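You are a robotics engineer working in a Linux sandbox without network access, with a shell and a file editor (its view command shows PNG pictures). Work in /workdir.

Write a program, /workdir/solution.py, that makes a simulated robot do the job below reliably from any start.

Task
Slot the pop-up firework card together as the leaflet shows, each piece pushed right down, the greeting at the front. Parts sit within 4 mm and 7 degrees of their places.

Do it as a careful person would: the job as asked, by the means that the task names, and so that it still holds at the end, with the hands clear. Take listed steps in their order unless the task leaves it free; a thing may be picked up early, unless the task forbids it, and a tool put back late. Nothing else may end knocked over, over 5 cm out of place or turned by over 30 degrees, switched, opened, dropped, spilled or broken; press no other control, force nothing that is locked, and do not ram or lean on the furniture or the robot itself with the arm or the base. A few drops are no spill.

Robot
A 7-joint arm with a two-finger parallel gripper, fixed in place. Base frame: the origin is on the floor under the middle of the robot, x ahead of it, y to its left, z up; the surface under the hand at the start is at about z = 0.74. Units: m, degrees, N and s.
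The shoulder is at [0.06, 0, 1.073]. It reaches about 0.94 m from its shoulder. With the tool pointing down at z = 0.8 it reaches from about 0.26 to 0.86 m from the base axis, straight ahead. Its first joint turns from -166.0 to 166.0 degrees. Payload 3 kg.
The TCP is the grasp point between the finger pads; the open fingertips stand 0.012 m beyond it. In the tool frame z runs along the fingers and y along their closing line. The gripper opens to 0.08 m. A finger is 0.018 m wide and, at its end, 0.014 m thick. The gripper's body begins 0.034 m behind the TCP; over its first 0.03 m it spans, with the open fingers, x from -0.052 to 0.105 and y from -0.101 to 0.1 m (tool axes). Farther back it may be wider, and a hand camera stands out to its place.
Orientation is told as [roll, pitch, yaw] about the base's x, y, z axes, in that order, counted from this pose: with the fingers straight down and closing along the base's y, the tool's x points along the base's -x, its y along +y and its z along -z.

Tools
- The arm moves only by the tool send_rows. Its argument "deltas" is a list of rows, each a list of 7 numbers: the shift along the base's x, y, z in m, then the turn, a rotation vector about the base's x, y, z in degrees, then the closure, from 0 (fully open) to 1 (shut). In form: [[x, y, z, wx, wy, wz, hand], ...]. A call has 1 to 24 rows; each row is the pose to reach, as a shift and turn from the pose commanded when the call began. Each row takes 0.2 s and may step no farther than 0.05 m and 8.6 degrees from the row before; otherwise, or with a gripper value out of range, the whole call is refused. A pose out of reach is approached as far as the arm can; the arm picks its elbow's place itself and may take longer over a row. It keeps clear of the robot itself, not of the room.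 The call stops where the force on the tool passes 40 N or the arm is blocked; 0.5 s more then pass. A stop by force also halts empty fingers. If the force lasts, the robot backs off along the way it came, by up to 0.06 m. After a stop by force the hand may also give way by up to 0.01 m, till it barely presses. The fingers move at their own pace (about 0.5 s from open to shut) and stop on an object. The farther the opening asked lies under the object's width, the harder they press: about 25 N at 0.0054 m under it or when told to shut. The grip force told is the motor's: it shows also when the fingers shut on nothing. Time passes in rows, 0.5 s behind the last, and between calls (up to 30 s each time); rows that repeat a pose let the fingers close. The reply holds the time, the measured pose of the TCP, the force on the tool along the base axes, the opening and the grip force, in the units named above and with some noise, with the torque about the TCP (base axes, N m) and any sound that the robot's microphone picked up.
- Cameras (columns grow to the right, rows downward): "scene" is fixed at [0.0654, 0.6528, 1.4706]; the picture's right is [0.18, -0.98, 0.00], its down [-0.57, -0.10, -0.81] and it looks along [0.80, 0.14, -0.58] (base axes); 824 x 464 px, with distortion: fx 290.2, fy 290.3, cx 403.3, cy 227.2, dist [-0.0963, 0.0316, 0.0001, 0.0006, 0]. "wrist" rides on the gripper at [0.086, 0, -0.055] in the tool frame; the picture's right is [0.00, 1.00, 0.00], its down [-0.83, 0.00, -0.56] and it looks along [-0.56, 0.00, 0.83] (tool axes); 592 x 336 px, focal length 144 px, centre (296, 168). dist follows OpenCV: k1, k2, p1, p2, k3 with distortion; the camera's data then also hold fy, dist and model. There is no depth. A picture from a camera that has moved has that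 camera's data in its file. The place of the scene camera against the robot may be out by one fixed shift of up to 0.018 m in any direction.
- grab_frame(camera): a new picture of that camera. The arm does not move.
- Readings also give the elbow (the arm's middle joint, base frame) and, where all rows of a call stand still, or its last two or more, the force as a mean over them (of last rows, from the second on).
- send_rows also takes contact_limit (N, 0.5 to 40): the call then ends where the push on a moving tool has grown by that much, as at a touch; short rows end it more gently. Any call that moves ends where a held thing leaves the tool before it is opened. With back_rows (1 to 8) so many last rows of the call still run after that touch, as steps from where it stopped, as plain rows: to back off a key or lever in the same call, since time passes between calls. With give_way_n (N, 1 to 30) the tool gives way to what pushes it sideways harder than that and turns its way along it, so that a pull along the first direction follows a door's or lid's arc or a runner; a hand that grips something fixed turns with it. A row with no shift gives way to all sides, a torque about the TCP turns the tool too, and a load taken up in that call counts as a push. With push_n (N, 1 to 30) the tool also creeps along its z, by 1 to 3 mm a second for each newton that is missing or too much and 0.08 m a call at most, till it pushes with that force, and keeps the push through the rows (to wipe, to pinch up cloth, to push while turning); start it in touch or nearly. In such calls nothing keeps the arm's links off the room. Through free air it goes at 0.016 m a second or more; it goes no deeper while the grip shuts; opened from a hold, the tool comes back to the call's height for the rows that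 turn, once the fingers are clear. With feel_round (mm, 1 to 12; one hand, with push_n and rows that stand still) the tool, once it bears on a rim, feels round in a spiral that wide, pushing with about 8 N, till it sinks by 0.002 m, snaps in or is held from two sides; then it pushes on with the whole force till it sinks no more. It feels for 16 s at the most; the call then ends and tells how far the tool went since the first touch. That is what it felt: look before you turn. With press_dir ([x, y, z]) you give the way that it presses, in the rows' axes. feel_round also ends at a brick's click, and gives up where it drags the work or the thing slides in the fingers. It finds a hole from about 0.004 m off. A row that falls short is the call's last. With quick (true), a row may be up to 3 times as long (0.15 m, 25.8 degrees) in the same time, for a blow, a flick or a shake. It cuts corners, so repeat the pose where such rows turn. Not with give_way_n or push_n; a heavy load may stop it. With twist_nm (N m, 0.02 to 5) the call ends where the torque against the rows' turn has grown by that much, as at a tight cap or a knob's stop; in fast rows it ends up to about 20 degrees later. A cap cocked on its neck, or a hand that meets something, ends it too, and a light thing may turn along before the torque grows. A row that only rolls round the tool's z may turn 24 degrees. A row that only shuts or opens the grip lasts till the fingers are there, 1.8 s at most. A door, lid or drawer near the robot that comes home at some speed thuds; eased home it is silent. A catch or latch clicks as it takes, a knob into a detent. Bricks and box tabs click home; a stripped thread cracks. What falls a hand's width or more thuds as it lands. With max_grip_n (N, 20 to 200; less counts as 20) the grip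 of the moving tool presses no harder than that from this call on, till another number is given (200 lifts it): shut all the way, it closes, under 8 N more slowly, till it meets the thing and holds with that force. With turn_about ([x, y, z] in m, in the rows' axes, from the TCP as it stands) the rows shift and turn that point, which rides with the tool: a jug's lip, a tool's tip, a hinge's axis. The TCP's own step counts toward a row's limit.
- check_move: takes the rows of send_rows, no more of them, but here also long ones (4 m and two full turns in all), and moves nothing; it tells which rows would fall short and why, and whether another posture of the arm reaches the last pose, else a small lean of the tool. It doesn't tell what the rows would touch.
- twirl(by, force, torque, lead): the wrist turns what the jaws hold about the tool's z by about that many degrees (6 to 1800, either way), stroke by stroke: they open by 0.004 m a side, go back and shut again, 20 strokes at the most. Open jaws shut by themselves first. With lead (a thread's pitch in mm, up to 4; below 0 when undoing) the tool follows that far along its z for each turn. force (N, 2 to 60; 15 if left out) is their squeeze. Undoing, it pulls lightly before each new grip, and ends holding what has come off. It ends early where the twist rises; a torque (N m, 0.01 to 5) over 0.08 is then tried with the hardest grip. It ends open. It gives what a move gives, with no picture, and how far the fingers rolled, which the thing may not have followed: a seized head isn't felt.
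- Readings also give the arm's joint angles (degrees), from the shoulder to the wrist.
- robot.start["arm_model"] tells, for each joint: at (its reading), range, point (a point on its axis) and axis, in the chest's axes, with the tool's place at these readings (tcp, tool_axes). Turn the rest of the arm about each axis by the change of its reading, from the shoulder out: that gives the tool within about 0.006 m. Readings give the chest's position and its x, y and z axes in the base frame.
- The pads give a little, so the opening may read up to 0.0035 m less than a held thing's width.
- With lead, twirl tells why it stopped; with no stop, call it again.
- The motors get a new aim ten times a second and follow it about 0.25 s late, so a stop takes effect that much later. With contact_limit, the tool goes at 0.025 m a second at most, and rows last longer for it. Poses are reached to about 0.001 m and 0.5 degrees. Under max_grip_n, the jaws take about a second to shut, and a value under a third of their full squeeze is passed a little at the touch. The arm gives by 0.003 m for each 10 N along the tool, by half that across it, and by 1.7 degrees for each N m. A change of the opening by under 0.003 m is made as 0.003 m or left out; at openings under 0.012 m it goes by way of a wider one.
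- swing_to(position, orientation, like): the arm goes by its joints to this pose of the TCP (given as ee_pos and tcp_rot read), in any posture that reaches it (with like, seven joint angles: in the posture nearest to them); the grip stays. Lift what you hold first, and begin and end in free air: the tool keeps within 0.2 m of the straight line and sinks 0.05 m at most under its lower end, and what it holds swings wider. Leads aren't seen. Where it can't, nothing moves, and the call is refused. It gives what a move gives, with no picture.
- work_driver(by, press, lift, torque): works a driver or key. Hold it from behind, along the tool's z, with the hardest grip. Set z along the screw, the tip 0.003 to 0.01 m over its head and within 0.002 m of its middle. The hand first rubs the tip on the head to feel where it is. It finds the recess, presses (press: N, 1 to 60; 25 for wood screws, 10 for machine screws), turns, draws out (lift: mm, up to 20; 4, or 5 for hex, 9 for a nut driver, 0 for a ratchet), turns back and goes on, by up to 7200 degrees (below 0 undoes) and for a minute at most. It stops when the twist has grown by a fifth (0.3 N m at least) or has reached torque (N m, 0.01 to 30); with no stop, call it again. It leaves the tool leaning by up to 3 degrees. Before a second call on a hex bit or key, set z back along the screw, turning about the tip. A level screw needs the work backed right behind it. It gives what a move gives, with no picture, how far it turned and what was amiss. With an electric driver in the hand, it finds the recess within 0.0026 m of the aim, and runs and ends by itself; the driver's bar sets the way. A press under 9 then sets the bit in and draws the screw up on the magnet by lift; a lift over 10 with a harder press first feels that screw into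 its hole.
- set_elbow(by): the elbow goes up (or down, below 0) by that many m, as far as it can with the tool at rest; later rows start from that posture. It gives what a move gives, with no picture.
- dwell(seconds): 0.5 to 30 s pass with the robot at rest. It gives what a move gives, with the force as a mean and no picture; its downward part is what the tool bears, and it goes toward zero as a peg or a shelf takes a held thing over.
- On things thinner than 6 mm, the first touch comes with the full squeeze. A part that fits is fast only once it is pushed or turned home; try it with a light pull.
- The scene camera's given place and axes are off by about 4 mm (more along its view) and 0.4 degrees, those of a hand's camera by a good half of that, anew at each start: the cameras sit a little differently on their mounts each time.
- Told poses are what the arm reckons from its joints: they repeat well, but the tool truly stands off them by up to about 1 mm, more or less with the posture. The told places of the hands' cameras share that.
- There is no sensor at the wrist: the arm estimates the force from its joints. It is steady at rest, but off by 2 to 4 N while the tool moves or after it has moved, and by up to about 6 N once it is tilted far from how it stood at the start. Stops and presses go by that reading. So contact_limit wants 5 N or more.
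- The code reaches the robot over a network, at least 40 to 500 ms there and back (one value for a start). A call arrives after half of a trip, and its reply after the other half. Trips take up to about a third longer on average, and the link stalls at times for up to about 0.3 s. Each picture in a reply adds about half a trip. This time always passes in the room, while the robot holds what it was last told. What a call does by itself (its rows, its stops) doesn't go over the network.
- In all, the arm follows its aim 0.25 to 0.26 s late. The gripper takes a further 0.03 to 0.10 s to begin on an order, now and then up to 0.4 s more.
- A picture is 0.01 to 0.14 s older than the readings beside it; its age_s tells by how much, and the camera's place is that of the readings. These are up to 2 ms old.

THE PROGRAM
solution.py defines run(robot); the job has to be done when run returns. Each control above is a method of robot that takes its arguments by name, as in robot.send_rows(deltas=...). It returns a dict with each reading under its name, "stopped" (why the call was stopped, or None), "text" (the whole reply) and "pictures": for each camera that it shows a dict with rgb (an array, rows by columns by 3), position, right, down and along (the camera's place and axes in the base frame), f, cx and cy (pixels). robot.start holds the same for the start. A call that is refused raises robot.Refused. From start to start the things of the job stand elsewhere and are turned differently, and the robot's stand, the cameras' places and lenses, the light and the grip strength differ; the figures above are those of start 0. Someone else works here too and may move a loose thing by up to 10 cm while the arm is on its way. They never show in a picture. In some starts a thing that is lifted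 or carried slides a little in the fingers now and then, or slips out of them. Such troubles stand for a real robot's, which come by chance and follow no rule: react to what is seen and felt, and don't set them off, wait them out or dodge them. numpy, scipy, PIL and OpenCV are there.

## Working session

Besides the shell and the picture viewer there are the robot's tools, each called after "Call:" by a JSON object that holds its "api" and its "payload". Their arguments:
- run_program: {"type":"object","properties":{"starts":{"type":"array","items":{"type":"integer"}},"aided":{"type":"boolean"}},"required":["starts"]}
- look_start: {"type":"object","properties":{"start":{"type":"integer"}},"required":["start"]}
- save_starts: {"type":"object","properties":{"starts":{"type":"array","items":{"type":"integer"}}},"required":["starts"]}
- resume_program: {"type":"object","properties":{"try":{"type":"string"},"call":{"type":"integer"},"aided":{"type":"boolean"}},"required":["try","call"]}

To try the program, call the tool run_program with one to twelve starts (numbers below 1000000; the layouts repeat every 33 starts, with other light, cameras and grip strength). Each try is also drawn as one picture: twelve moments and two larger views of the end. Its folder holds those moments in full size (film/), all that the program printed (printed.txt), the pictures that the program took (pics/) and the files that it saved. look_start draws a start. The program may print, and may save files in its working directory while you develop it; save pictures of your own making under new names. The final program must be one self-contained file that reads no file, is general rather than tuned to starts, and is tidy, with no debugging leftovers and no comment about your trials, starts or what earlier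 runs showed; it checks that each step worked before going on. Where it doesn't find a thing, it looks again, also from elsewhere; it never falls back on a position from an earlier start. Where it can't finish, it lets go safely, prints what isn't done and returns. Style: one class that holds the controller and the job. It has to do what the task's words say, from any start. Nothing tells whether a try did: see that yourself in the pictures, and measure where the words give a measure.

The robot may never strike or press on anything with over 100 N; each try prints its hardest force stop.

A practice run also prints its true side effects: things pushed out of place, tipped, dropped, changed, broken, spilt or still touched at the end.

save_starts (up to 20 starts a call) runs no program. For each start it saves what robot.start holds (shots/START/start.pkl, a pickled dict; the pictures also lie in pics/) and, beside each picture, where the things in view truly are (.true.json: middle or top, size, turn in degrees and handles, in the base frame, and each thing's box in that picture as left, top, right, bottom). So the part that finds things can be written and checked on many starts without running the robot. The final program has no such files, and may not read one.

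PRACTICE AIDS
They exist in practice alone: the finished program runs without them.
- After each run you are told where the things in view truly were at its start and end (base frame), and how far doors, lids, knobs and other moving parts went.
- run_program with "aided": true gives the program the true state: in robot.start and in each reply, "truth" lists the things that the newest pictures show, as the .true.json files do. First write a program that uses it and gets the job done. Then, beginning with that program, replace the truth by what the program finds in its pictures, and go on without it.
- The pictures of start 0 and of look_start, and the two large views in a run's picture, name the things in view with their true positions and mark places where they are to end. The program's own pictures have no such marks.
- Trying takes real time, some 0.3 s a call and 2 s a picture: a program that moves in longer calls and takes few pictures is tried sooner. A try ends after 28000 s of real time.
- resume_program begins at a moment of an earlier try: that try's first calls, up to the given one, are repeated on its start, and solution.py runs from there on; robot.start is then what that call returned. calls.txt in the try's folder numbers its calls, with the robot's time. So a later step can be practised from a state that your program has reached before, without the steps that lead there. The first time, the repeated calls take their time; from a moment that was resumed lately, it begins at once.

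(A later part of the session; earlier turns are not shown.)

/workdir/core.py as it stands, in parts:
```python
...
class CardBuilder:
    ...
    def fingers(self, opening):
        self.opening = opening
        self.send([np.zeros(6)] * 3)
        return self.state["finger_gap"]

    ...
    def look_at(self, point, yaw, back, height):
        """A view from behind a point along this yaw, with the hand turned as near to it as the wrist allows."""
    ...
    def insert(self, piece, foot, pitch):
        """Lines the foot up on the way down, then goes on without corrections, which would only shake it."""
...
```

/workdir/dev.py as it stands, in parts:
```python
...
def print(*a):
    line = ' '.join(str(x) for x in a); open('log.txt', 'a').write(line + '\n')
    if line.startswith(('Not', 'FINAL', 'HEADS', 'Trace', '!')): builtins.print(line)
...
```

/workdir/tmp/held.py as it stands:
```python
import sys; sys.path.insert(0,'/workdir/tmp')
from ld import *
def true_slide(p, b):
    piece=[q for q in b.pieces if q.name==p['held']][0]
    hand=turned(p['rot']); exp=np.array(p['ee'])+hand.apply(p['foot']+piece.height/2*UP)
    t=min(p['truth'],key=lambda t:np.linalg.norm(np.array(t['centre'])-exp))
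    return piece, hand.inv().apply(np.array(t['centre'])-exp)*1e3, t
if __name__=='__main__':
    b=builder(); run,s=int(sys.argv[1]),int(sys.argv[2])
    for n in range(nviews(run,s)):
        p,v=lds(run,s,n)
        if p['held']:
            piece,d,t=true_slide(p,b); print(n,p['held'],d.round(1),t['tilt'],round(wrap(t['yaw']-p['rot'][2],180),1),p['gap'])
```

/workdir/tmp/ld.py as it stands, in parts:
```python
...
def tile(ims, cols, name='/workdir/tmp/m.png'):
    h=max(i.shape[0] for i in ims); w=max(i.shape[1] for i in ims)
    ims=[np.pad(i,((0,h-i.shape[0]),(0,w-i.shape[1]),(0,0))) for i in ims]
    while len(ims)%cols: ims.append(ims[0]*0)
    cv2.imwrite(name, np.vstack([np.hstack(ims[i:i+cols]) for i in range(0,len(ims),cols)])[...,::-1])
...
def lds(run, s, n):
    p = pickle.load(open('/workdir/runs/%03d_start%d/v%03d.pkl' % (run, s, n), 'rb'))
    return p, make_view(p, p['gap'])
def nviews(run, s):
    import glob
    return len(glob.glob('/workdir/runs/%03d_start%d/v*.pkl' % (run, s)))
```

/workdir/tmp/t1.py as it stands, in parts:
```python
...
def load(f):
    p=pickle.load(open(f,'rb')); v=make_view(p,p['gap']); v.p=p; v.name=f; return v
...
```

Call:
{"api": "run_program", "payload": {"starts": [7,8,9,10,11,12,13,14], "aided": true}}

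```text
start 7: the program ran to its end; ended at 638 s after 497 calls; force stops 0; side effects: none; picture: runs/017_start7/film.png
truly, at the start (base frame, m): pop-up card base middle [0.664, 0.316, 0.765], turned 82.0 degrees; slotted card strut middle [0.716, 0.139, 0.763], turned 52.0 degrees; slotted card strut middle [0.763, 0.102, 0.763], turned 52.0 degrees; slotted card strut middle [0.811, 0.065, 0.763], turned 52.0 degrees; short firework cut-out middle [0.371, 0.474, 0.781], turned -46.0 degrees; short firework cut-out middle [0.417, 0.427, 0.781], turned -46.0 degrees; short firework cut-out middle [0.325, 0.522, 0.781], turned -46.0 degrees; medium firework cut-out middle [0.471, 0.479, 0.794], turned -46.0 degrees; medium firework cut-out middle [0.379, 0.574, 0.794], turned -46.0 degrees; medium firework cut-out middle [0.425, 0.526, 0.794], turned -46.0 degrees; tall firework cut-out middle [0.435, 0.627, 0.807], turned -46.0 degrees; tall firework cut-out middle [0.526, 0.532, 0.807], turned -46.0 degrees; tall firework cut-out middle [0.481, 0.58, 0.807], turned -46.0 degrees; night sky backdrop middle [0.839, 0.199, 0.818], turned -38.0 degrees; cut-out board middle [0.425, 0.526, 0.751], turned -46.0 degrees
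truly, at the end (base frame, m): pop-up card base middle [0.653, 0.333, 0.765], turned -46.0 degrees; slotted card strut middle [0.625, 0.362, 0.776], turned 45.0 degrees; slotted card strut middle [0.653, 0.333, 0.776], turned 44.0 degrees; slotted card strut middle [0.681, 0.305, 0.776], turned 44.0 degrees; short firework cut-out middle [0.597, 0.334, 0.798], turned -45.0 degrees; short firework cut-out middle [0.626, 0.306, 0.798], turned -45.0 degrees; short firework cut-out middle [0.654, 0.278, 0.798], turned -46.0 degrees; medium firework cut-out middle [0.614, 0.351, 0.811], turned -45.0 degrees; medium firework cut-out middle [0.642, 0.323, 0.811], turned -46.0 degrees; medium firework cut-out middle [0.67, 0.294, 0.811], turned -46.0 degrees; tall firework cut-out middle [0.632, 0.368, 0.824], turned -45.0 degrees; tall firework cut-out middle [0.66, 0.34, 0.824], turned -46.0 degrees; tall firework cut-out middle [0.688, 0.312, 0.824], turned -46.0 degrees; night sky backdrop middle [0.681, 0.361, 0.835], turned -45.0 degrees; strut board middle [0.787, 0.135, 0.751], turned -37.0 degrees; pop-up card leaflet middle [0.801, 0.573, 0.873], turned -43.0 degrees
HEADS 0.50(+1.4,-0.1) 0.46(+1.4,+1.8) 0.55(-1.1,+0.1) 0.69(-0.8,-6.7) 0.70(-0.6,-5.3) 0.59(-0.8,-4.9) 0.00(-0.0,+0.0) 0.90(+0.2,-8.0) 0.00(-0.0,+0.0)
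FINAL -40,0/0 0,-1/0 39,0/0 | -0,-1/0 +0,+0/0 -0,+1/0 -0,-3/5 -1,-2/5 -0,-3/5 +0,-4/5 -0,-4/5 -1,-3/5 bd -0,-0/0

start 8: the program ran to its end; ended at 564 s after 458 calls; force stops 0; side effects: none; picture: runs/017_start8/film.png
truly, at the start (base frame, m): pop-up card base middle [0.424, 0.418, 0.765], turned 17.0 degrees; slotted card strut middle [0.51, 0.235, 0.763], turned 59.0 degrees; slotted card strut middle [0.561, 0.203, 0.763], turned 59.0 degrees; slotted card strut middle [0.612, 0.172, 0.763], turned 59.0 degrees; short firework cut-out middle [0.156, 0.538, 0.781], turned -40.0 degrees; short firework cut-out middle [0.207, 0.495, 0.781], turned -40.0 degrees; short firework cut-out middle [0.106, 0.58, 0.781], turned -40.0 degrees; medium firework cut-out middle [0.255, 0.552, 0.794], turned -40.0 degrees; medium firework cut-out middle [0.155, 0.638, 0.794], turned -40.0 degrees; medium firework cut-out middle [0.205, 0.595, 0.794], turned -40.0 degrees; tall firework cut-out middle [0.204, 0.696, 0.807], turned -40.0 degrees; tall firework cut-out middle [0.305, 0.611, 0.807], turned -40.0 degrees; tall firework cut-out middle [0.255, 0.653, 0.807], turned -40.0 degrees; night sky backdrop middle [0.625, 0.308, 0.818], turned -31.0 degrees; cut-out board middle [0.205, 0.595, 0.751], turned -40.0 degrees
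truly, at the end (base frame, m): pop-up card base middle [0.42, 0.425, 0.765], turned -41.0 degrees; slotted card strut middle [0.39, 0.451, 0.776], turned 49.0 degrees; slotted card strut middle [0.42, 0.425, 0.776], turned 49.0 degrees; slotted card strut middle [0.451, 0.399, 0.776], turned 49.0 degrees; short firework cut-out middle [0.365, 0.422, 0.798], turned -41.0 degrees; short firework cut-out middle [0.395, 0.396, 0.798], turned -40.0 degrees; short firework cut-out middle [0.425, 0.37, 0.798], turned -41.0 degrees; medium firework cut-out middle [0.38, 0.44, 0.811], turned -41.0 degrees; medium firework cut-out middle [0.41, 0.413, 0.811], turned -41.0 degrees; medium firework cut-out middle [0.44, 0.391, 0.811], turned -41.0 degrees; tall firework cut-out middle [0.396, 0.459, 0.824], turned -41.0 degrees; tall firework cut-out middle [0.426, 0.432, 0.824], turned -41.0 degrees; tall firework cut-out middle [0.456, 0.412, 0.824], turned -41.0 degrees; night sky backdrop middle [0.446, 0.455, 0.835], turned -41.0 degrees; strut board middle [0.581, 0.238, 0.751], turned -31.0 degrees; cut-out board middle [0.205, 0.595, 0.751], turned -40.0 degrees
HEADS 0.44(+1.5,+1.2) 0.42(+1.0,+2.9) 0.51(-0.6,-1.1) 0.68(+1.7,-5.5) 0.71(-0.0,-5.0) 0.64(-4.8,+0.6) 0.00(-0.0,+0.0) 0.00(-0.0,+0.0) 0.00(-0.0,+0.0)
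FINAL -39,0/0 0,-1/0 41,0/0 | +0,+0/0 -0,+0/0 -0,-0/0 +0,-2/5 +0,-3/5 -2,-1/5 -0,-3/5 +0,-4/5 -4,-0/5 bd +1,+0/0

start 9: the program ran to its end; ended at 571 s after 490 calls; force stops 1, the hardest at 40 N; side effects: none; picture: runs/017_start9/film.png
truly, at the start (base frame, m): pop-up card base middle [0.582, 0.296, 0.765], turned 100.0 degrees; slotted card strut middle [0.734, 0.209, 0.763], turned 31.0 degrees; slotted card strut middle [0.765, 0.158, 0.763], turned 31.0 degrees; slotted card strut middle [0.795, 0.106, 0.763], turned 31.0 degrees; short firework cut-out middle [0.362, 0.465, 0.781], turned -38.0 degrees; short firework cut-out middle [0.414, 0.424, 0.781], turned -38.0 degrees; short firework cut-out middle [0.311, 0.506, 0.781], turned -38.0 degrees; medium firework cut-out middle [0.461, 0.483, 0.794], turned -38.0 degrees; medium firework cut-out middle [0.357, 0.565, 0.794], turned -38.0 degrees; medium firework cut-out middle [0.409, 0.524, 0.794], turned -38.0 degrees; tall firework cut-out middle [0.404, 0.625, 0.807], turned -38.0 degrees; tall firework cut-out middle [0.508, 0.544, 0.807], turned -38.0 degrees; tall firework cut-out middle [0.456, 0.584, 0.807], turned -38.0 degrees; night sky backdrop middle [0.87, 0.22, 0.818], turned -59.0 degrees
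truly, at the end (base frame, m): pop-up card base middle [0.579, 0.31, 0.765], turned -38.0 degrees; slotted card strut middle [0.547, 0.335, 0.776], turned 52.0 degrees; slotted card strut middle [0.579, 0.31, 0.776], turned 52.0 degrees; slotted card strut middle [0.61, 0.285, 0.776], turned 52.0 degrees; short firework cut-out middle [0.523, 0.304, 0.798], turned -38.0 degrees; short firework cut-out middle [0.554, 0.279, 0.798], turned -38.0 degrees; short firework cut-out middle [0.586, 0.255, 0.798], turned -38.0 degrees; medium firework cut-out middle [0.537, 0.322, 0.811], turned -38.0 degrees; medium firework cut-out middle [0.57, 0.297, 0.811], turned -38.0 degrees; medium firework cut-out middle [0.6, 0.273, 0.811], turned -38.0 degrees; tall firework cut-out middle [0.553, 0.342, 0.824], turned -38.0 degrees; tall firework cut-out middle [0.585, 0.318, 0.824], turned -38.0 degrees; tall firework cut-out middle [0.616, 0.293, 0.824], turned -38.0 degrees; night sky backdrop middle [0.6, 0.337, 0.835], turned -38.0 degrees; strut board middle [0.798, 0.177, 0.751], turned -59.0 degrees; cut-out board middle [0.409, 0.524, 0.751], turned -38.0 degrees
HEADS 0.51(+0.5,-0.2) 0.49(+0.2,+1.5) 0.57(-0.4,-0.6) 0.75(+1.6,-5.3) 0.69(+0.7,-5.4) 0.63(-0.1,-4.8) 0.00(-0.0,+0.0) 0.81(+0.6,-6.2) 0.00(-0.0,+0.0)
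FINAL -41,0/0 0,0/0 40,0/0 | -0,+0/0 -1,-0/0 -1,+0/0 -0,-3/5 +1,-2/5 -1,-3/5 -0,-3/5 -0,-3/3 -0,-3/5 bd +0,-4/5

start 10: the program ran to its end; ended at 713 s after 488 calls; force stops 0; side effects: none; picture: runs/017_start10/film.png
truly, at the start (base frame, m): pop-up card base middle [0.489, 0.42, 0.765], turned -127.0 degrees; slotted card strut middle [0.706, 0.272, 0.763], turned 43.0 degrees; slotted card strut middle [0.747, 0.229, 0.763], turned 43.0 degrees; slotted card strut middle [0.788, 0.185, 0.763], turned 43.0 degrees; short firework cut-out middle [0.334, 0.57, 0.781], turned -44.0 degrees; short firework cut-out middle [0.381, 0.524, 0.781], turned -44.0 degrees; short firework cut-out middle [0.286, 0.615, 0.781], turned -44.0 degrees; medium firework cut-out middle [0.433, 0.578, 0.794], turned -44.0 degrees; medium firework cut-out middle [0.338, 0.669, 0.794], turned -44.0 degrees; medium firework cut-out middle [0.386, 0.624, 0.794], turned -44.0 degrees; tall firework cut-out middle [0.391, 0.725, 0.807], turned -44.0 degrees; tall firework cut-out middle [0.486, 0.633, 0.807], turned -44.0 degrees; tall firework cut-out middle [0.439, 0.679, 0.807], turned -44.0 degrees; night sky backdrop middle [0.837, 0.312, 0.818], turned -47.0 degrees
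truly, at the end (base frame, m): pop-up card base middle [0.491, 0.421, 0.765], turned -43.0 degrees; slotted card strut middle [0.461, 0.449, 0.776], turned 47.0 degrees; slotted card strut middle [0.49, 0.421, 0.776], turned 47.0 degrees; slotted card strut middle [0.52, 0.394, 0.776], turned 47.0 degrees; short firework cut-out middle [0.434, 0.421, 0.798], turned -43.0 degrees; short firework cut-out middle [0.464, 0.393, 0.798], turned -43.0 degrees; short firework cut-out middle [0.493, 0.366, 0.798], turned -43.0 degrees; medium firework cut-out middle [0.451, 0.438, 0.811], turned -43.0 degrees; medium firework cut-out middle [0.479, 0.41, 0.811], turned -43.0 degrees; medium firework cut-out middle [0.513, 0.382, 0.811], turned -43.0 degrees; tall firework cut-out middle [0.467, 0.456, 0.824], turned -43.0 degrees; tall firework cut-out middle [0.494, 0.432, 0.824], turned -44.0 degrees; tall firework cut-out middle [0.531, 0.399, 0.824], turned -43.0 degrees; night sky backdrop middle [0.517, 0.45, 0.835], turned -43.0 degrees; cut-out board middle [0.384, 0.623, 0.751], turned -44.0 degrees; strut board middle [0.775, 0.256, 0.751], turned -47.0 degrees
HEADS 0.46(+0.7,-0.3) 0.47(+0.7,+0.9) 0.51(+0.1,-0.1) 0.74(+0.2,-5.5) 0.60(-0.4,-5.2) 0.65(+6.3,-0.2) 0.00(-0.0,+0.0) 0.88(-8.1,-4.9) 0.00(-0.0,+0.0)
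FINAL -40,0/0 0,0/0 40,1/0 | -1,+0/0 +0,+0/0 -0,+1/0 -0,-2/5 -1,-3/5 +3,+0/5 -1,-4/5 -5,-3/6 +5,-1/6 bd -0,+0/0

start 11: the program ran to its end; ended at 373 s after 284 calls; force stops 0; side effects: none; picture: runs/017_start11/film.png
truly, at the start (base frame, m): pop-up card base middle [0.609, 0.26, 0.765], turned -128.0 degrees; slotted card strut middle [0.703, 0.114, 0.763], turned 33.0 degrees; slotted card strut middle [0.735, 0.063, 0.763], turned 33.0 degrees; slotted card strut middle [0.768, 0.013, 0.763], turned 33.0 degrees; short firework cut-out middle [0.368, 0.396, 0.781], turned -42.0 degrees; short firework cut-out middle [0.417, 0.351, 0.781], turned -42.0 degrees; short firework cut-out middle [0.319, 0.44, 0.781], turned -42.0 degrees; medium firework cut-out middle [0.467, 0.407, 0.794], turned -42.0 degrees; medium firework cut-out middle [0.369, 0.496, 0.794], turned -42.0 degrees; medium firework cut-out middle [0.418, 0.451, 0.794], turned -42.0 degrees; tall firework cut-out middle [0.421, 0.553, 0.807], turned -42.0 degrees; tall firework cut-out middle [0.519, 0.464, 0.807], turned -42.0 degrees; tall firework cut-out middle [0.47, 0.508, 0.807], turned -42.0 degrees; night sky backdrop middle [0.838, 0.129, 0.818], turned -57.0 degrees; cut-out board middle [0.418, 0.451, 0.751], turned -42.0 degrees; yellow baby t-shirt middle [0.214, 0.725, 0.748], its own corners (two of the hem, then the upper outer ends) [[0.108, 0.695, 0.742], [0.112, 0.69, 0.755], [0.118, 0.796, 0.745], [0.122, 0.808, 0.749]], the middle of its top edge [0.215, 0.615, 0.761], 32% lying open
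truly, at the end (base frame, m): pop-up card base middle [0.611, 0.263, 0.765], turned -41.0 degrees; slotted card strut middle [0.581, 0.29, 0.776], turned 49.0 degrees; slotted card strut middle [0.612, 0.263, 0.776], turned 49.0 degrees; slotted card strut middle [0.642, 0.237, 0.776], turned 49.0 degrees; short firework cut-out middle [0.556, 0.26, 0.798], turned -41.0 degrees; short firework cut-out middle [0.586, 0.234, 0.798], turned -41.0 degrees; short firework cut-out middle [0.616, 0.208, 0.798], turned -41.0 degrees; medium firework cut-out middle [0.571, 0.278, 0.811], turned -41.0 degrees; medium firework cut-out middle [0.436, 0.358, 0.762], turned -43.0 degrees; medium firework cut-out middle [0.418, 0.451, 0.794], turned -42.0 degrees; tall firework cut-out middle [0.419, 0.551, 0.807], turned -42.0 degrees; tall firework cut-out middle [0.518, 0.463, 0.807], turned -42.0 degrees; tall firework cut-out middle [0.469, 0.506, 0.807], turned -42.0 degrees; night sky backdrop middle [0.838, 0.13, 0.818], turned -57.0 degrees; cut-out board middle [0.418, 0.451, 0.751], turned -42.0 degrees; pop-up card leaflet middle [0.831, 0.462, 0.873], turned -52.0 degrees
Not finished: the hand did not get to [0.604 0.254 0.997]: stopped in row 6: the held thing left the tool; the commanded pose is now the measured one.

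start 12: the program ran to its end; ended at 547 s after 488 calls; force stops 0; side effects: none; picture: runs/017_start12/film.png
truly, at the start (base frame, m): pop-up card base middle [0.545, 0.328, 0.765], turned -175.0 degrees; slotted card strut middle [0.682, 0.182, 0.763], turned 56.0 degrees; slotted card strut middle [0.732, 0.149, 0.763], turned 56.0 degrees; slotted card strut middle [0.782, 0.115, 0.763], turned 56.0 degrees; short firework cut-out middle [0.332, 0.495, 0.781], turned -45.0 degrees; short firework cut-out middle [0.379, 0.448, 0.781], turned -45.0 degrees; short firework cut-out middle [0.286, 0.542, 0.781], turned -45.0 degrees; medium firework cut-out middle [0.432, 0.501, 0.794], turned -45.0 degrees; medium firework cut-out middle [0.339, 0.595, 0.794], turned -45.0 degrees; medium firework cut-out middle [0.385, 0.548, 0.794], turned -45.0 degrees; tall firework cut-out middle [0.393, 0.649, 0.807], turned -45.0 degrees; tall firework cut-out middle [0.486, 0.556, 0.807], turned -45.0 degrees; tall firework cut-out middle [0.44, 0.602, 0.807], turned -45.0 degrees; night sky backdrop middle [0.8, 0.25, 0.818], turned -34.0 degrees; cut-out board middle [0.385, 0.548, 0.751], turned -45.0 degrees
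truly, at the end (base frame, m): pop-up card base middle [0.546, 0.33, 0.765], turned -45.0 degrees; slotted card strut middle [0.518, 0.358, 0.776], turned 45.0 degrees; slotted card strut middle [0.547, 0.33, 0.776], turned 45.0 degrees; slotted card strut middle [0.575, 0.302, 0.776], turned 45.0 degrees; short firework cut-out middle [0.49, 0.331, 0.798], turned -45.0 degrees; short firework cut-out middle [0.519, 0.302, 0.798], turned -45.0 degrees; short firework cut-out middle [0.548, 0.274, 0.798], turned -45.0 degrees; medium firework cut-out middle [0.508, 0.347, 0.811], turned -45.0 degrees; medium firework cut-out middle [0.535, 0.319, 0.811], turned -45.0 degrees; medium firework cut-out middle [0.565, 0.29, 0.811], turned -45.0 degrees; tall firework cut-out middle [0.525, 0.364, 0.824], turned -45.0 degrees; tall firework cut-out middle [0.553, 0.336, 0.824], turned -45.0 degrees; tall firework cut-out middle [0.582, 0.308, 0.824], turned -45.0 degrees; night sky backdrop middle [0.575, 0.357, 0.835], turned -45.0 degrees; strut board middle [0.747, 0.179, 0.751], turned -34.0 degrees; cut-out board middle [0.385, 0.547, 0.751], turned -45.0 degrees
HEADS 0.47(+1.1,+0.7) 0.46(-1.1,+2.7) 0.48(-0.3,-0.4) 0.63(+0.5,-4.7) 0.60(-0.5,-4.8) 0.59(+2.8,-4.5) 0.00(-0.0,+0.0) 0.00(-0.0,+0.0) 0.00(-0.0,+0.0)
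FINAL -40,0/0 0,1/0 40,0/0 | -1,+0/0 +0,-0/0 +0,+1/0 +1,-2/4 -0,-3/5 +1,-2/5 +1,-4/5 +0,-4/5 +1,-3/5 bd +1,+0/0

start 13: the program ran to its end; ended at 458 s after 340 calls; force stops 0; side effects: none; picture: runs/017_start13/film.png
truly, at the start (base frame, m): pop-up card base middle [0.713, -0.049, 0.765], turned 10.0 degrees; slotted card strut middle [0.726, -0.255, 0.763], turned -6.0 degrees; slotted card strut middle [0.72, -0.315, 0.763], turned -6.0 degrees; slotted card strut middle [0.715, -0.374, 0.763], turned -6.0 degrees; short firework cut-out middle [0.69, 0.176, 0.781], turned -90.0 degrees; short firework cut-out middle [0.691, 0.11, 0.781], turned -90.0 degrees; short firework cut-out middle [0.69, 0.242, 0.781], turned -90.0 degrees; medium firework cut-out middle [0.766, 0.11, 0.794], turned -90.0 degrees; medium firework cut-out middle [0.765, 0.242, 0.794], turned -90.0 degrees; medium firework cut-out middle [0.765, 0.176, 0.794], turned -90.0 degrees; tall firework cut-out middle [0.842, 0.243, 0.807], turned -90.0 degrees; tall firework cut-out middle [0.843, 0.111, 0.807], turned -90.0 degrees; tall firework cut-out middle [0.842, 0.177, 0.807], turned -90.0 degrees; night sky backdrop middle [0.842, -0.326, 0.818], turned -96.0 degrees
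truly, at the end (base frame, m): pop-up card base middle [0.719, -0.072, 0.765], turned -89.0 degrees; slotted card strut middle [0.718, -0.032, 0.776], turned 1.0 degrees; slotted card strut middle [0.719, -0.072, 0.776], turned 1.0 degrees; slotted card strut middle [0.719, -0.112, 0.776], turned 1.0 degrees; short firework cut-out middle [0.679, -0.033, 0.798], turned -89.0 degrees; short firework cut-out middle [0.68, -0.073, 0.798], turned -89.0 degrees; short firework cut-out middle [0.68, -0.112, 0.798], turned -89.0 degrees; medium firework cut-out middle [0.703, -0.032, 0.811], turned -89.0 degrees; medium firework cut-out middle [0.703, -0.072, 0.811], turned -89.0 degrees; medium firework cut-out middle [0.704, -0.112, 0.811], turned -89.0 degrees; tall firework cut-out middle [0.842, 0.243, 0.807], turned -90.0 degrees; tall firework cut-out middle [0.843, 0.111, 0.807], turned -90.0 degrees; tall firework cut-out middle [0.842, 0.177, 0.807], turned -90.0 degrees; night sky backdrop middle [0.842, -0.326, 0.818], turned -95.0 degrees; cut-out board middle [0.765, 0.176, 0.751], turned -90.0 degrees; yellow baby t-shirt middle [0.814, 0.511, 0.748], its own corners (two of the hem, then the upper outer ends) [[0.718, 0.566, 0.742], [0.717, 0.559, 0.755], [0.796, 0.629, 0.745], [0.808, 0.635, 0.749]], the middle of its top edge [0.737, 0.433, 0.761], 32% lying open
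Not finished: the hand did not get to [0.84  0.244 0.945]: out of reach.

start 14: the program ran to its end; ended at 808 s after 523 calls; force stops 0; side effects: none; picture: runs/017_start14/film.png
truly, at the start (base frame, m): pop-up card base middle [0.71, 0.281, 0.765], turned -113.0 degrees; slotted card strut middle [0.786, 0.137, 0.763], turned 47.0 degrees; slotted card strut middle [0.83, 0.097, 0.763], turned 47.0 degrees; slotted card strut middle [0.874, 0.056, 0.763], turned 47.0 degrees; short firework cut-out middle [0.405, 0.431, 0.781], turned -46.0 degrees; short firework cut-out middle [0.451, 0.383, 0.781], turned -46.0 degrees; short firework cut-out middle [0.359, 0.478, 0.781], turned -46.0 degrees; medium firework cut-out middle [0.505, 0.436, 0.794], turned -46.0 degrees; medium firework cut-out middle [0.413, 0.53, 0.794], turned -46.0 degrees; medium firework cut-out middle [0.459, 0.483, 0.794], turned -46.0 degrees; tall firework cut-out middle [0.468, 0.584, 0.807], turned -46.0 degrees; tall firework cut-out middle [0.56, 0.489, 0.807], turned -46.0 degrees; tall firework cut-out middle [0.514, 0.536, 0.807], turned -46.0 degrees; night sky backdrop middle [0.914, 0.186, 0.818], turned -43.0 degrees
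truly, at the end (base frame, m): pop-up card base middle [0.687, 0.309, 0.765], turned -46.0 degrees; slotted card strut middle [0.659, 0.338, 0.776], turned 44.0 degrees; slotted card strut middle [0.687, 0.309, 0.776], turned 44.0 degrees; slotted card strut middle [0.715, 0.281, 0.776], turned 44.0 degrees; short firework cut-out middle [0.632, 0.311, 0.798], turned -46.0 degrees; short firework cut-out middle [0.66, 0.282, 0.798], turned -46.0 degrees; short firework cut-out middle [0.687, 0.253, 0.798], turned -46.0 degrees; medium firework cut-out middle [0.653, 0.326, 0.811], turned -46.0 degrees; medium firework cut-out middle [0.676, 0.299, 0.811], turned -46.0 degrees; medium firework cut-out middle [0.704, 0.274, 0.811], turned -46.0 degrees; tall firework cut-out middle [0.666, 0.344, 0.824], turned -46.0 degrees; tall firework cut-out middle [0.694, 0.316, 0.824], turned -46.0 degrees; tall firework cut-out middle [0.724, 0.29, 0.824], turned -46.0 degrees; night sky backdrop middle [0.715, 0.337, 0.835], turned -46.0 degrees; strut board middle [0.857, 0.125, 0.751], turned -42.0 degrees; pop-up card leaflet middle [0.788, 0.534, 0.873], turned -47.0 degrees
HEADS 0.57(+0.1,+0.6) 0.54(-0.3,+0.8) 0.60(-0.6,-0.1) 0.82(+5.6,+0.2) 0.81(-0.8,-5.2) 0.74(-5.7,-0.2) 0.00(-0.0,+0.0) 0.89(-1.0,-7.8) 0.00(-0.0,+0.0)
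FINAL -41,0/0 -1,0/0 39,0/0 | -1,+1/0 -0,+1/0 -1,-0/0 +3,+0/5 -1,-2/5 -4,+1/5 -0,-4/5 -1,-3/5 -1,-0/0 bd -1,+0/0
```

```bash
cd /workdir && for s in 7 8 9 10 11 12 13 14; do echo == $s $(grep -E "^   slide \[" runs/017_start$s/log.txt | tr -d '[]' | awk '{printf "%.0f/%.0f ", $3, $4}'); grep -E "STOP|SOUND|insert False|locate" runs/017_start$s/log.txt | grep -v "locate.*True" | cut -c1-170; done; tail -12 runs/017_start11/log.txt | cut -c1-200
```

```text
== 7 -2/2 1/0 0/0 -1/0 0/0 1/0 0/0 0/-0 -0/0 0/0 -1/0 -0/0 0/0
== 8 -0/0 0/0 0/0 1/0 1/0 1/0 1/0 1/0 1/0 1/0 1/0 1/0 1/0
== 9 1/-0 0/0 0/0 0/0 0/0 1/0 1/0 1/0 0/0 1/0 0/0 0/0 0/0
   STOP stopped in row 1: the force on the tool passed its limit at 40 N (the  [0.594 0.232 0.785] [2.1, 1.5, 1.6]
== 10 -0/0 0/-0 -0/0 1/0 1/0 0/0 0/0 2/0 0/0 0/0 0/0 0/0 -0/0
== 11 0/0 -0/0 -0/0 -0/0 0/0 0/0 0/0
   STOP stopped in row 6: the held thing left the tool; the commanded pose is  [0.505 0.355 0.997] [-0.1, -0.1, -0.7]
   SOUND ['heard: thud']
== 12 -0/0 -0/0 -0/0 0/0 0/0 0/0 0/0 0/0 0/0 1/0 0/0 -0/0 -0/0
== 13 -0/0 -1/0 -1/0 1/0 0/0 1/0 1/0 1/0 1/0
== 14 -1/0 -2/2 3/0 1/0 1/0 -1/0 1/0 -0/0 -0/0 1/0 3/0 0/0 -4/1 -0/0
 locate strut board False [  0.817   0.122 316.9  ] False
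   STOP stopped in row 12: the force on the tool changed by as much as was ask [0.694 0.315 0.876] [-0.4, -1.1, 2.4]
   insert False off [0.3 0.3 3. ] [ 0.1  0.1 -0. ] [-0.4, -1.1, 2.4]
  track v042 base True 0.92 [0.33 0.93 0.08] (array([1.7, 0.2]), 0.2)
  track v043 base True 0.92 [ 0.   -0.41 -0.06] (array([ 1.7, -0.2]), 0.1)
   slide [-0.2   0.06  0.12]
   insert True off [ 0.2 -0.2  0.2] [ 0.  -0.2  0.2] [0.5, -0.7, 0.7]
   CARD -42,0/0 -1,0/0 39,0/0 | -1,-0/0 -1,-0/0 -2,-0/0 -1,-3/5 
medium teal cut-out clock 355.7 call 273
  track v045 cut-out board True 0.69 [ 0.43  0.01 -0.09] (array([2.1, 0.4]), 0.2)
   foot [ -0.501   0.    -85.2  ]
   STOP stopped in row 6: the held thing left the tool; the commanded pose is  [0.505 0.355 0.997] [-0.1, -0.1, -0.7]
   SOUND ['heard: thud']
Not finished: the hand did not get to [0.604 0.254 0.997]: stopped in row 6: the held thing left the tool; the commanded pose is now the measured one.
cpu 7.917053697
```

View /workdir/runs/017_start11/film.png

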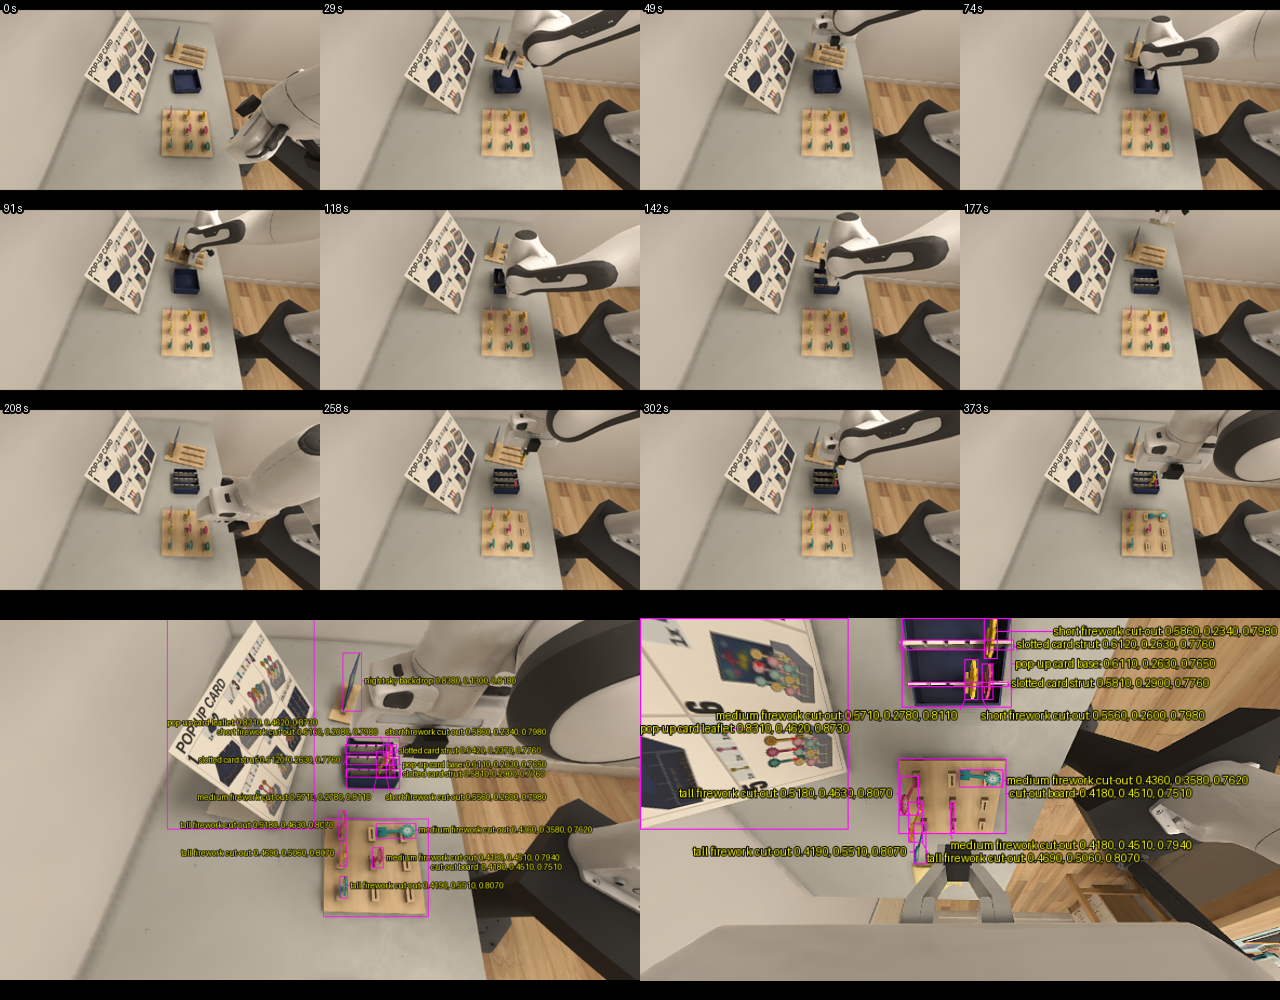

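```bash
cd /workdir && python3 tmp/held.py 16 4 | awk 'NR>12' | head -8; python3 - <<'E'
import pickle, numpy as np
for d,tag in (('016_start4','put medium teal'),('016_start5','put short teal'),('017_start11','put medium teal'),('015_start6','put short teal')):
    tr=pickle.load(open('runs/%s/trace.pk'%d,'rb'))
    i0=[i for i,t in enumerate(tr) if t[0].startswith(tag)][0]
    print(d)
    for t in tr[i0-2:i0+3]: print('  ',t[0],np.round(t[1],3),t[2],t[5],t[6])
E
grep -B6 -A6 STOP runs/017_start9/log.txt | cut -c1-200
```

```text
41 medium yellow cut-out [ 0.4 -0.1  0.3] 0 0.3 0.0022
42 medium yellow cut-out [-0.  -0.  -0.3] 0 -0.3 0.0022
45 medium teal cut-out [  0.2  -0.3 -15.1] 0 0.2 0.0015
46 medium teal cut-out [  0.2  -0.5 -15. ] 0 0.2 0.0015
49 medium pink cut-out [-0.9 -0.2 -1.1] 0 0.0 0.0022
50 medium pink cut-out [-0.1  0.2 -0.4] 1 -0.5 0.0022
53 tall teal cut-out [ 0.4  0.2 -0.6] 0 0.4 0.0022
54 tall teal cut-out [ 0.6 -0.2 -0.1] 0 -0.1 0.0022
016_start4
   take medium teal cut-out [0. 0. 0. 0. 0. 0.] [0.4166, 0.5882, 0.8333] 0.0022 317.2
   take medium teal cut-out [0.   0.   0.02 0.   0.   0.  ] [0.4164, 0.5887, 0.8534] 0.0015 318.8
   put medium teal cut-out [0.    0.    0.143 0.    0.    0.   ] [0.4171, 0.5885, 0.9964] 0.0015 320.4
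   put medium teal cut-out [ 0.201 -0.253 -0.    -0.008  0.141 -0.588] [0.618, 0.3359, 0.9957] 0.0015 323.0
   put medium teal cut-out [ 0.001 -0.001 -0.081  0.282  0.014  0.077] [0.619, 0.3351, 0.9155] 0.0015 324.2
016_start5
   take short teal cut-out [0. 0. 0. 0. 0. 0.] [0.3975, 0.4976, 0.8079] 0.0023 428.9
   take short teal cut-out [0.   0.   0.02 0.   0.   0.  ] [0.3969, 0.4978, 0.8276] 0.0023 430.7
   put short teal cut-out [0.    0.    0.143 0.    0.    0.   ] [0.3981, 0.4972, 0.9649] 0.0 432.5
017_start11
   take medium teal cut-out [0. 0. 0. 0. 0. 0.] [0.3713, 0.4959, 0.8342] 0.0022 367.2
   take medium teal cut-out [0.   0.   0.02 0.   0.   0.  ] [0.3715, 0.4952, 0.8539] 0.0022 368.9
   put medium teal cut-out [0.    0.    0.143 0.    0.    0.   ] [0.3714, 0.4959, 0.9965] 0.0022 370.6
   put medium teal cut-out [ 0.233 -0.242  0.001  0.     0.     0.704] [0.5052, 0.3551, 0.9973] 0.0 372.5
015_start6
   take short teal cut-out [0. 0. 0. 0. 0. 0.] [0.2647, 0.4853, 0.8082] 0.0025 287.7
   take short teal cut-out [0.   0.   0.02 0.   0.   0.  ] [0.2646, 0.4857, 0.8282] 0.0025 289.3
   put short teal cut-out [0.    0.    0.143 0.    0.    0.   ] [0.2647, 0.4852, 0.9712] 0.0025 290.9
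   put short teal cut-out [ 0.312 -0.24  -0.    -0.079  0.062 -0.354] [0.5144, 0.2929, 0.9709] 0.0 293.5
  track v011 base True 0.98 [ 0.1  -0.05 -0.  ] (array([ 0.2, -0.3]), 0.3)
 greeting -1 1.683
  track v012 base True 0.96 [-0.75 -0.53 -0.04] (array([-0.5, -0.8]), 0.2)
 greeting 1 0.984
 slide base [  0.581   0.295 100.243] -> [  0.577   0.305 -38.237] [-0.065  0.     0.044] 90
  track v013 base True 0.73 [0.31 0.77 0.  ] (array([-0.2, -0.1]), 0.2)
   STOP stopped in row 1: the force on the tool passed its limit at 40 N (the  [0.594 0.232 0.785] [2.1, 1.5, 1.6]
  track v014 base True 0.98 [ 0.36 -0.31 -0.19] (array([ 0.6, -0.1]), 0.1)
  track v015 base True 0.99 [-0.04 -0.03 -0.24] (array([ 0.6, -0.1]), -0.1)
 greeting -1 1.692
left strut clock 79.1 call 49
  track v016 strut board True 0.66 [-0.3  -0.29  0.01] (array([-0.1, -0.3]), -0.2)
   foot [  0.591   0.    -29.4  ]
```

```bash
cd /workdir && python3 - <<'E'
import sys; sys.path.insert(0,'tmp')
from ld import *
from PIL import Image
tr=pickle.load(open('runs/017_start9/trace.pk','rb'))
for t in tr:
    if t[0]=='slide': print(np.round(t[1],3),t[2],t[3],t[4],t[5],t[6])
ims=[]
for n in range(nviews(17,9)):
    p,v=lds(17,9,n)
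    if p['tag']=='inspect': ims.append(cv2.resize(p['rgb'][:260,130:470],None,fx=2,fy=2,interpolation=cv2.INTER_CUBIC))
im=np.array(Image.open('runs/016_start5/film/11_433s.png').convert('RGB')); print(im.shape)
tile(ims,2)
import json,glob
print(json.load(open(sorted(glob.glob('shots/1/pics/*scene*.true.json'))[0])))
E
```

```text
[0. 0. 0. 0. 0. 0.] [0.4933, 0.2798, 0.92] [0.0, -0.2, 10.3] [0.7, 0.3, 1.3] 0.0198 51.6
[0.    0.    0.025 0.    0.    0.   ] [0.4935, 0.2796, 0.9449] [0.0, -0.2, 10.4] [-2.4, 0.3, -0.2] 0.0198 52.4
[  0.084  -0.041   0.     -0.231   0.014 152.175] [0.5775, 0.239, 0.9455] [-0.2, -0.1, 162.6] [-1.0, 3.6, 0.9] 0.0198 57.4
[ 0.015 -0.007  0.    -0.002 -0.031 27.668] [0.5937, 0.2311, 0.9455] [-0.2, 0.0, -169.9] [-0.2, 0.5, 0.1] 0.0198 58.8
[-0.001  0.    -0.051 -0.197 -0.035  0.143] [0.592, 0.2309, 0.8938] [0.1, 0.2, -169.5] [0.7, 0.8, 3.1] 0.0198 59.8
[ 0.001  0.001 -0.075  0.062  0.215 -0.254] [0.5936, 0.2319, 0.8188] [0.3, 0.1, -170.0] [-0.2, 2.0, 2.3] 0.0198 61.1
[-0.     0.    -0.035  0.278  0.151  0.246] [0.5935, 0.2324, 0.7845] [-0.1, -0.3, -170.0] [-1.4, 4.0, 2.7] 0.0198 63.1
[0. 0. 0. 0. 0. 0.] [0.5936, 0.2321, 0.7847] [0.0, -0.2, -169.5] [2.1, 1.5, 1.6] 0.0032 64.3
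[ -0.073   0.041   0.002   0.      0.    -75.176] [0.5203, 0.2739, 0.7869] [0.2, -0.2, 115.3] [0.5, -0.7, 0.9] 0.0025 68.9
[  0.006   0.072  -0.002   0.      0.    -63.306] [0.5258, 0.346, 0.7848] [0.0, -0.3, 52.3] [-0.4, 0.8, 0.8] 0.0025 72.9
[0. 0. 0. 0. 0. 0.] [0.5259, 0.3459, 0.7848] [0.0, -0.3, 51.8] [-1.1, 0.5, 2.3] 0.0195 74.2
[0.   0.   0.03 0.   0.   0.  ] [0.526, 0.3456, 0.8147] [0.0, -0.3, 51.8] [0.4, 2.4, 0.1] 0.0195 75.6
[0.    0.    0.079 0.    0.    0.   ] [0.5254, 0.3452, 0.8949] [0.0, -0.3, 51.8] [0.3, 1.9, 0.5] 0.0195 76.8
[0.    0.    0.025 0.    0.    0.   ] [0.5257, 0.3456, 0.9195] [0.0, -0.3, 51.8] [1.8, 1.6, 0.4] 0.0195 77.8
[-0.003 -0.111  0.001 -0.236  0.185  0.311] [0.5221, 0.2352, 0.9196] [0.0, 0.1, 52.4] [-0.3, 1.8, 1.6] 0.0195 79.1
[0. 0. 0. 0. 0. 0.] [0.6159, 0.2916, 0.9021] [-2.8, -0.1, 142.0] [-0.9, 1.3, -2.7] 0.0355 491.0
[0.    0.    0.043 0.    0.    0.   ] [0.6161, 0.2917, 0.9455] [-2.8, -0.1, 142.0] [1.2, 1.5, 2.4] 0.0355 492.0
[   0.11    -0.157   -0.001    0.09     3.294 -111.188] [0.7267, 0.1337, 0.9446] [-0.1, 0.2, 30.7] [-1.2, 2.9, 2.5] 0.0355 496.0
[-0.001  0.001 -0.07   0.188 -0.121  0.084] [0.7251, 0.1341, 0.8751] [0.1, -0.3, 30.6] [-0.7, 2.0, 2.0] 0.0355 497.0
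[ 0.001  0.    -0.075 -0.239  0.207  0.187] [0.7267, 0.1341, 0.7996] [0.1, 0.0, 31.1] [0.4, 2.5, 0.7] 0.0355 498.3
[-0.     0.    -0.035 -0.086 -0.051 -0.313] [0.7263, 0.135, 0.7647] [0.1, 0.0, 30.7] [-1.2, 0.0, 2.2] 0.0355 500.3
[0. 0. 0. 0. 0. 0.] [0.7264, 0.135, 0.7649] [0.0, 0.0, 30.7] [-0.6, 0.2, 3.0] 0.0158 501.7
[-0.064 -0.017  0.     0.     0.    -0.003] [0.6622, 0.1175, 0.7649] [0.0, 0.0, 30.6] [2.0, 1.9, 0.3] 0.016 505.3
[0. 0. 0. 0. 0. 0.] [0.6625, 0.1175, 0.765] [0.0, -0.1, 30.6] [1.6, 1.7, 0.0] 0.035 506.7
[0.   0.   0.03 0.   0.   0.  ] [0.6622, 0.118, 0.7956] [0.0, -0.1, 30.6] [-0.6, 3.3, 2.1] 0.035 508.1
[0.    0.    0.079 0.    0.    0.   ] [0.662, 0.1178, 0.8745] [0.0, -0.1, 30.6] [1.2, 2.1, 0.4] 0.035 509.2
[0. 0. 0. 0. 0. 0.] [0.6624, 0.1179, 0.8746] [0.0, -0.1, 30.6] [1.4, 1.9, 1.5] 0.02 510.8
[0.   0.   0.07 0.   0.   0.  ] [0.662, 0.1179, 0.9449] [0.0, -0.1, 30.6] [-0.6, 1.3, -0.1] 0.02 512.0
[ 0.147  0.086  0.    -0.108  0.028 90.026] [0.8091, 0.2039, 0.9454] [0.0, 0.3, 121.1] [-2.3, 2.0, 0.1] 0.02 515.2
[-0.     0.    -0.021  0.258  0.154 -0.474] [0.809, 0.2046, 0.9237] [0.1, -0.2, 120.5] [-0.7, 1.4, 2.4] 0.02 516.1
[-0.001 -0.    -0.017 -0.121 -0.188  0.237] [0.8086, 0.2042, 0.907] [-0.2, 0.3, 120.4] [1.3, 3.1, 0.5] 0.02 517.2
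[-0.    -0.    -0.028  0.157  0.325  0.336] [0.8083, 0.2039, 0.8792] [0.1, -0.2, 121.0] [0.5, 0.2, 3.6] 0.02 519.0
[0. 0. 0. 0. 0. 0.] [0.8085, 0.2037, 0.8793] [0.1, -0.1, 120.9] [0.8, 0.4, 2.9] 0.003 520.4
[0.   0.   0.02 0.   0.   0.  ] [0.8083, 0.2039, 0.8995] [0.1, -0.2, 120.9] [0.8, 1.6, -1.0] 0.003 521.9
[0. 0. 0. 0. 0. 0.] [0.6026, 0.3402, 0.922] [-0.1, 0.2, 141.8] [0.2, 1.4, -0.3] 0.035 546.0
[0.    0.    0.023 0.    0.    0.   ] [0.6021, 0.3402, 0.9447] [-0.1, 0.2, 141.8] [-1.0, 2.6, 0.9] 0.035 546.7
[   0.06    -0.223    0.       0.242    0.102 -111.063] [0.6624, 0.1176, 0.9448] [0.0, -0.3, 30.4] [-0.3, 0.9, 1.0] 0.035 550.5
[-0.    -0.    -0.07  -0.153  0.258  0.337] [0.6626, 0.1169, 0.8747] [0.0, 0.2, 31.1] [1.7, 0.9, 2.6] 0.035 551.5
[-0.     0.    -0.075  0.103 -0.172 -0.394] [0.6612, 0.1171, 0.8006] [0.2, -0.2, 30.6] [1.3, 0.8, 0.9] 0.035 552.9
[ 0.001  0.    -0.036 -0.274  0.07   0.106] [0.6632, 0.1171, 0.7649] [0.0, 0.3, 30.6] [-0.6, 0.3, 0.8] 0.035 555.0
[0. 0. 0. 0. 0. 0.] [0.6632, 0.1172, 0.765] [0.0, 0.3, 30.6] [-0.9, 0.2, 1.2] 0.0158 556.4
[0.064 0.017 0.    0.    0.    0.088] [0.7268, 0.1344, 0.7648] [-0.1, 0.1, 30.8] [1.0, 0.0, 0.2] 0.016 560.0
[0. 0. 0. 0. 0. 0.] [0.7269, 0.1344, 0.765] [-0.1, 0.1, 30.8] [-0.8, 0.8, 0.4] 0.035 561.4
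[0.   0.   0.03 0.   0.   0.  ] [0.7268, 0.1344, 0.7947] [-0.1, 0.1, 30.8] [1.9, 3.4, -0.7] 0.035 562.8
[0.   0.   0.08 0.   0.   0.  ] [0.7266, 0.135, 0.8748] [-0.1, 0.1, 30.8] [1.6, 1.6, 1.2] 0.035 564.0
(400, 640, 3)
{'time_s': 0.0, 'things': [{'name': 'pop-up card base', 'centre': [0.513, 0.348, 0.765], 'size': [0.133, 0.125, 0.05], 'yaw': -117.0, 'tilt': 0, 'foot_top_z': [0.74, 0.79], 'box': [442, 190, 513, 252]}, {'name': 'slotted card strut', 'centre': [0.698, 0.258, 0.763], 'size': [0.137, 0.003, 0.028], 'yaw': 21.0, 'tilt': 0, 'foot_top_z': [0.749, 0.777], 'box': [446, 140, 490, 170]}, {'name': 'slotted card strut', 'centre': [0.719, 0.202, 0.763], 'size': [0.137, 0.003, 0.028], 'yaw': 21.0, 'tilt': 0, 'foot_top_z': [0.749, 0.777], 'box': [460, 130, 504, 159]}, {'name': 'slotted card strut', 'centre': [0.74, 0.146, 0.763], 'size': [0.137, 0.003, 0.028], 'yaw': 21.0, 'tilt': 0, 'foot_top_z': [0.749, 0.777], 'box': [473, 120, 515, 147]}, {'name': 'short firework cut-out', 'centre': [0.297, 0.53, 0.781], 'size': [0.035, 0.003, 0.064], 'yaw': -45.0, 'tilt': 0, 'foot_top_z': [0.749, 0.812], 'box': [449, 336, 458, 359]}, {'name': 'short firework cut-out', 'centre': [0.344, 0.484, 0.781], 'size': [0.035, 0.003, 0.064], 'yaw': -45.0, 'tilt': 0, 'foot_top_z': [0.749, 0.812], 'box': [459, 300, 468, 322]}, {'name': 'short firework cut-out', 'centre': [0.25, 0.577, 0.781], 'size': [0.035, 0.003, 0.064], 'yaw': -45.0, 'tilt': 0, 'foot_top_z': [0.749, 0.812], 'box': [437, 377, 446, 402]}, {'name': 'medium firework cut-out', 'centre': [0.397, 0.537, 0.794], 'size': [0.035, 0.003, 0.09], 'yaw': -45.0, 'tilt': 0, 'foot_top_z': [0.749, 0.838], 'box': [419, 279, 427, 309]}, {'name': 'medium firework cut-out', 'centre': [0.303, 0.63, 0.794], 'size': [0.035, 0.003, 0.09], 'yaw': -45.0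, 'tilt': 0, 'foot_top_z': [0.749, 0.838], 'box': [389, 356, 400, 382]}, {'name': 'medium firework cut-out', 'centre': [0.35, 0.583, 0.794], 'size': [0.035, 0.003, 0.09], 'yaw': -45.0, 'tilt': 0, 'foot_top_z': [0.749, 0.838], 'box': [405, 315, 414, 343]}, {'name': 'tall firework cut-out', 'centre': [0.358, 0.684, 0.807], 'size': [0.035, 0.003, 0.116], 'yaw': -45.0, 'tilt': 2, 'foot_top_z': [0.749, 0.865], 'box': [336, 332, 357, 365]}, {'name': 'tall firework cut-out', 'centre': [0.451, 0.591, 0.807], 'size': [0.035, 0.003, 0.116], 'yaw': -45.0, 'tilt': 2, 'foot_top_z': [0.749, 0.865], 'box': [374, 257, 386, 295]}, {'name': 'tall firework cut-out', 'centre': [0.404, 0.638, 0.807], 'size': [0.035, 0.003, 0.116], 'yaw': -45.0, 'tilt': 2, 'foot_top_z': [0.749, 0.865], 'box': [356, 292, 373, 328]}, {'name': 'night sky backdrop', 'centre': [0.834, 0.245, 0.818], 'size': [0.121, 0.003, 0.138], 'yaw': -69.0, 'tilt': 2, 'foot_top_z': [0.749, 0.887], 'box': [429, 76, 466, 136]}, {'name': 'cut-out board', 'centre': [0.35, 0.583, 0.751], 'size': [0.21, 0.22, 0.023], 'yaw': -45.0, 'tilt': 0, 'foot_top_z': [0.74, 0.763], 'box': [325, 271, 484, 426]}]}
```

View /workdir/tmp/m.png

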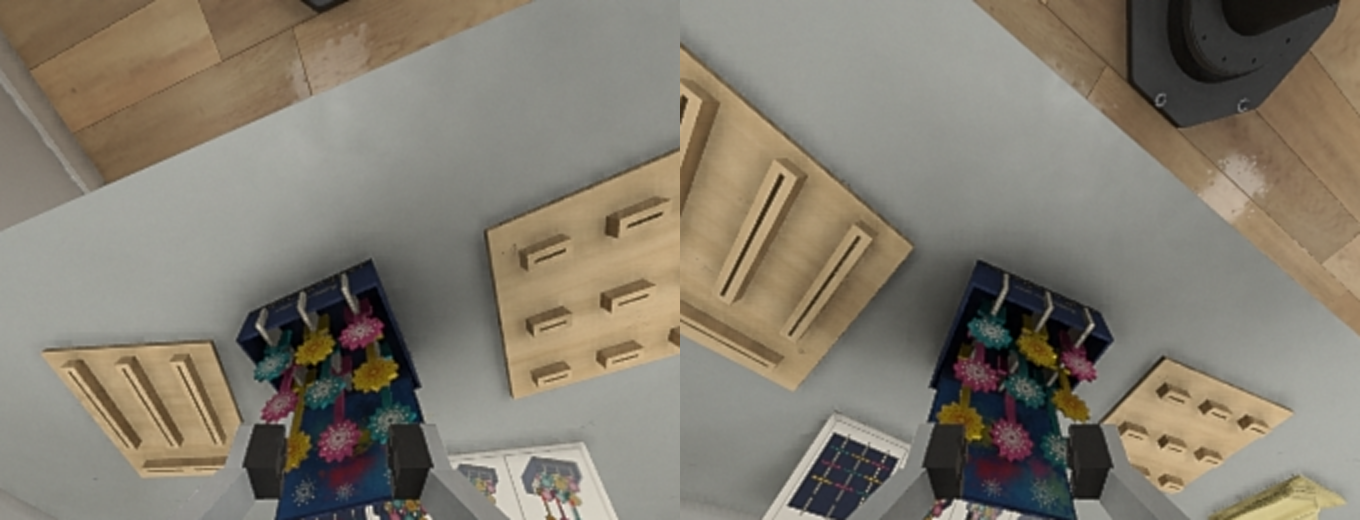

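```bash
cd /workdir && cat > mk.py <<'E'
"""mk.py rundir state exp.py : builds solution.py = core + dev + restored state + experiment"""
import sys, pickle, numpy as np
d, n, exp = sys.argv[1:4]
s = pickle.load(open('runs/%s/state%02d.pk' % (d, int(n)), 'rb'))
lit = repr({k: (np.array(v).tolist() if k != 'placed' else v) for k, v in s.items()})
open('solution.py', 'w').write(open('core.py').read() + open('dev.py').read() + '''
STATE = %s
_Dev = CardBuilder
class CardBuilder(_Dev):
    def restore(self):
        self.mount = np.array(STATE['mount']); self.hull = np.array(STATE['hull']); self.opening = STATE['opening']
        for t, p in zip((self.base, self.board, self.rack), STATE['poses']): t.pose = np.array(p)
        for p, h, q in zip(self.pieces, STATE['homes'], STATE['placed']): p.home, p.placed = np.array(h), q
    def things(self, word=''):
        return [t for t in self.truth or [] if word in t['name']]
''' % lit + open(exp).read())
print('state call', s['call'])
E
cat > tmp/e1.py <<'E'
    def build(self):
        self.restore(); self.opening = 0.0
        print('!', self.state['text'])
        self.fingers(0.045)
        c = np.array([0.351, 0.486])
        for yaw, h in ((-37, 0.93), (53, 0.88), (93, 0.83)):
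            self.look_at(c, yaw, 0.02, h)
            print('!', [t for t in self.things('short') if t['centre'][2] < 0.77])
E
python3 mk.py 016_start5 5 tmp/e1.py
```

```text
state call 272
```

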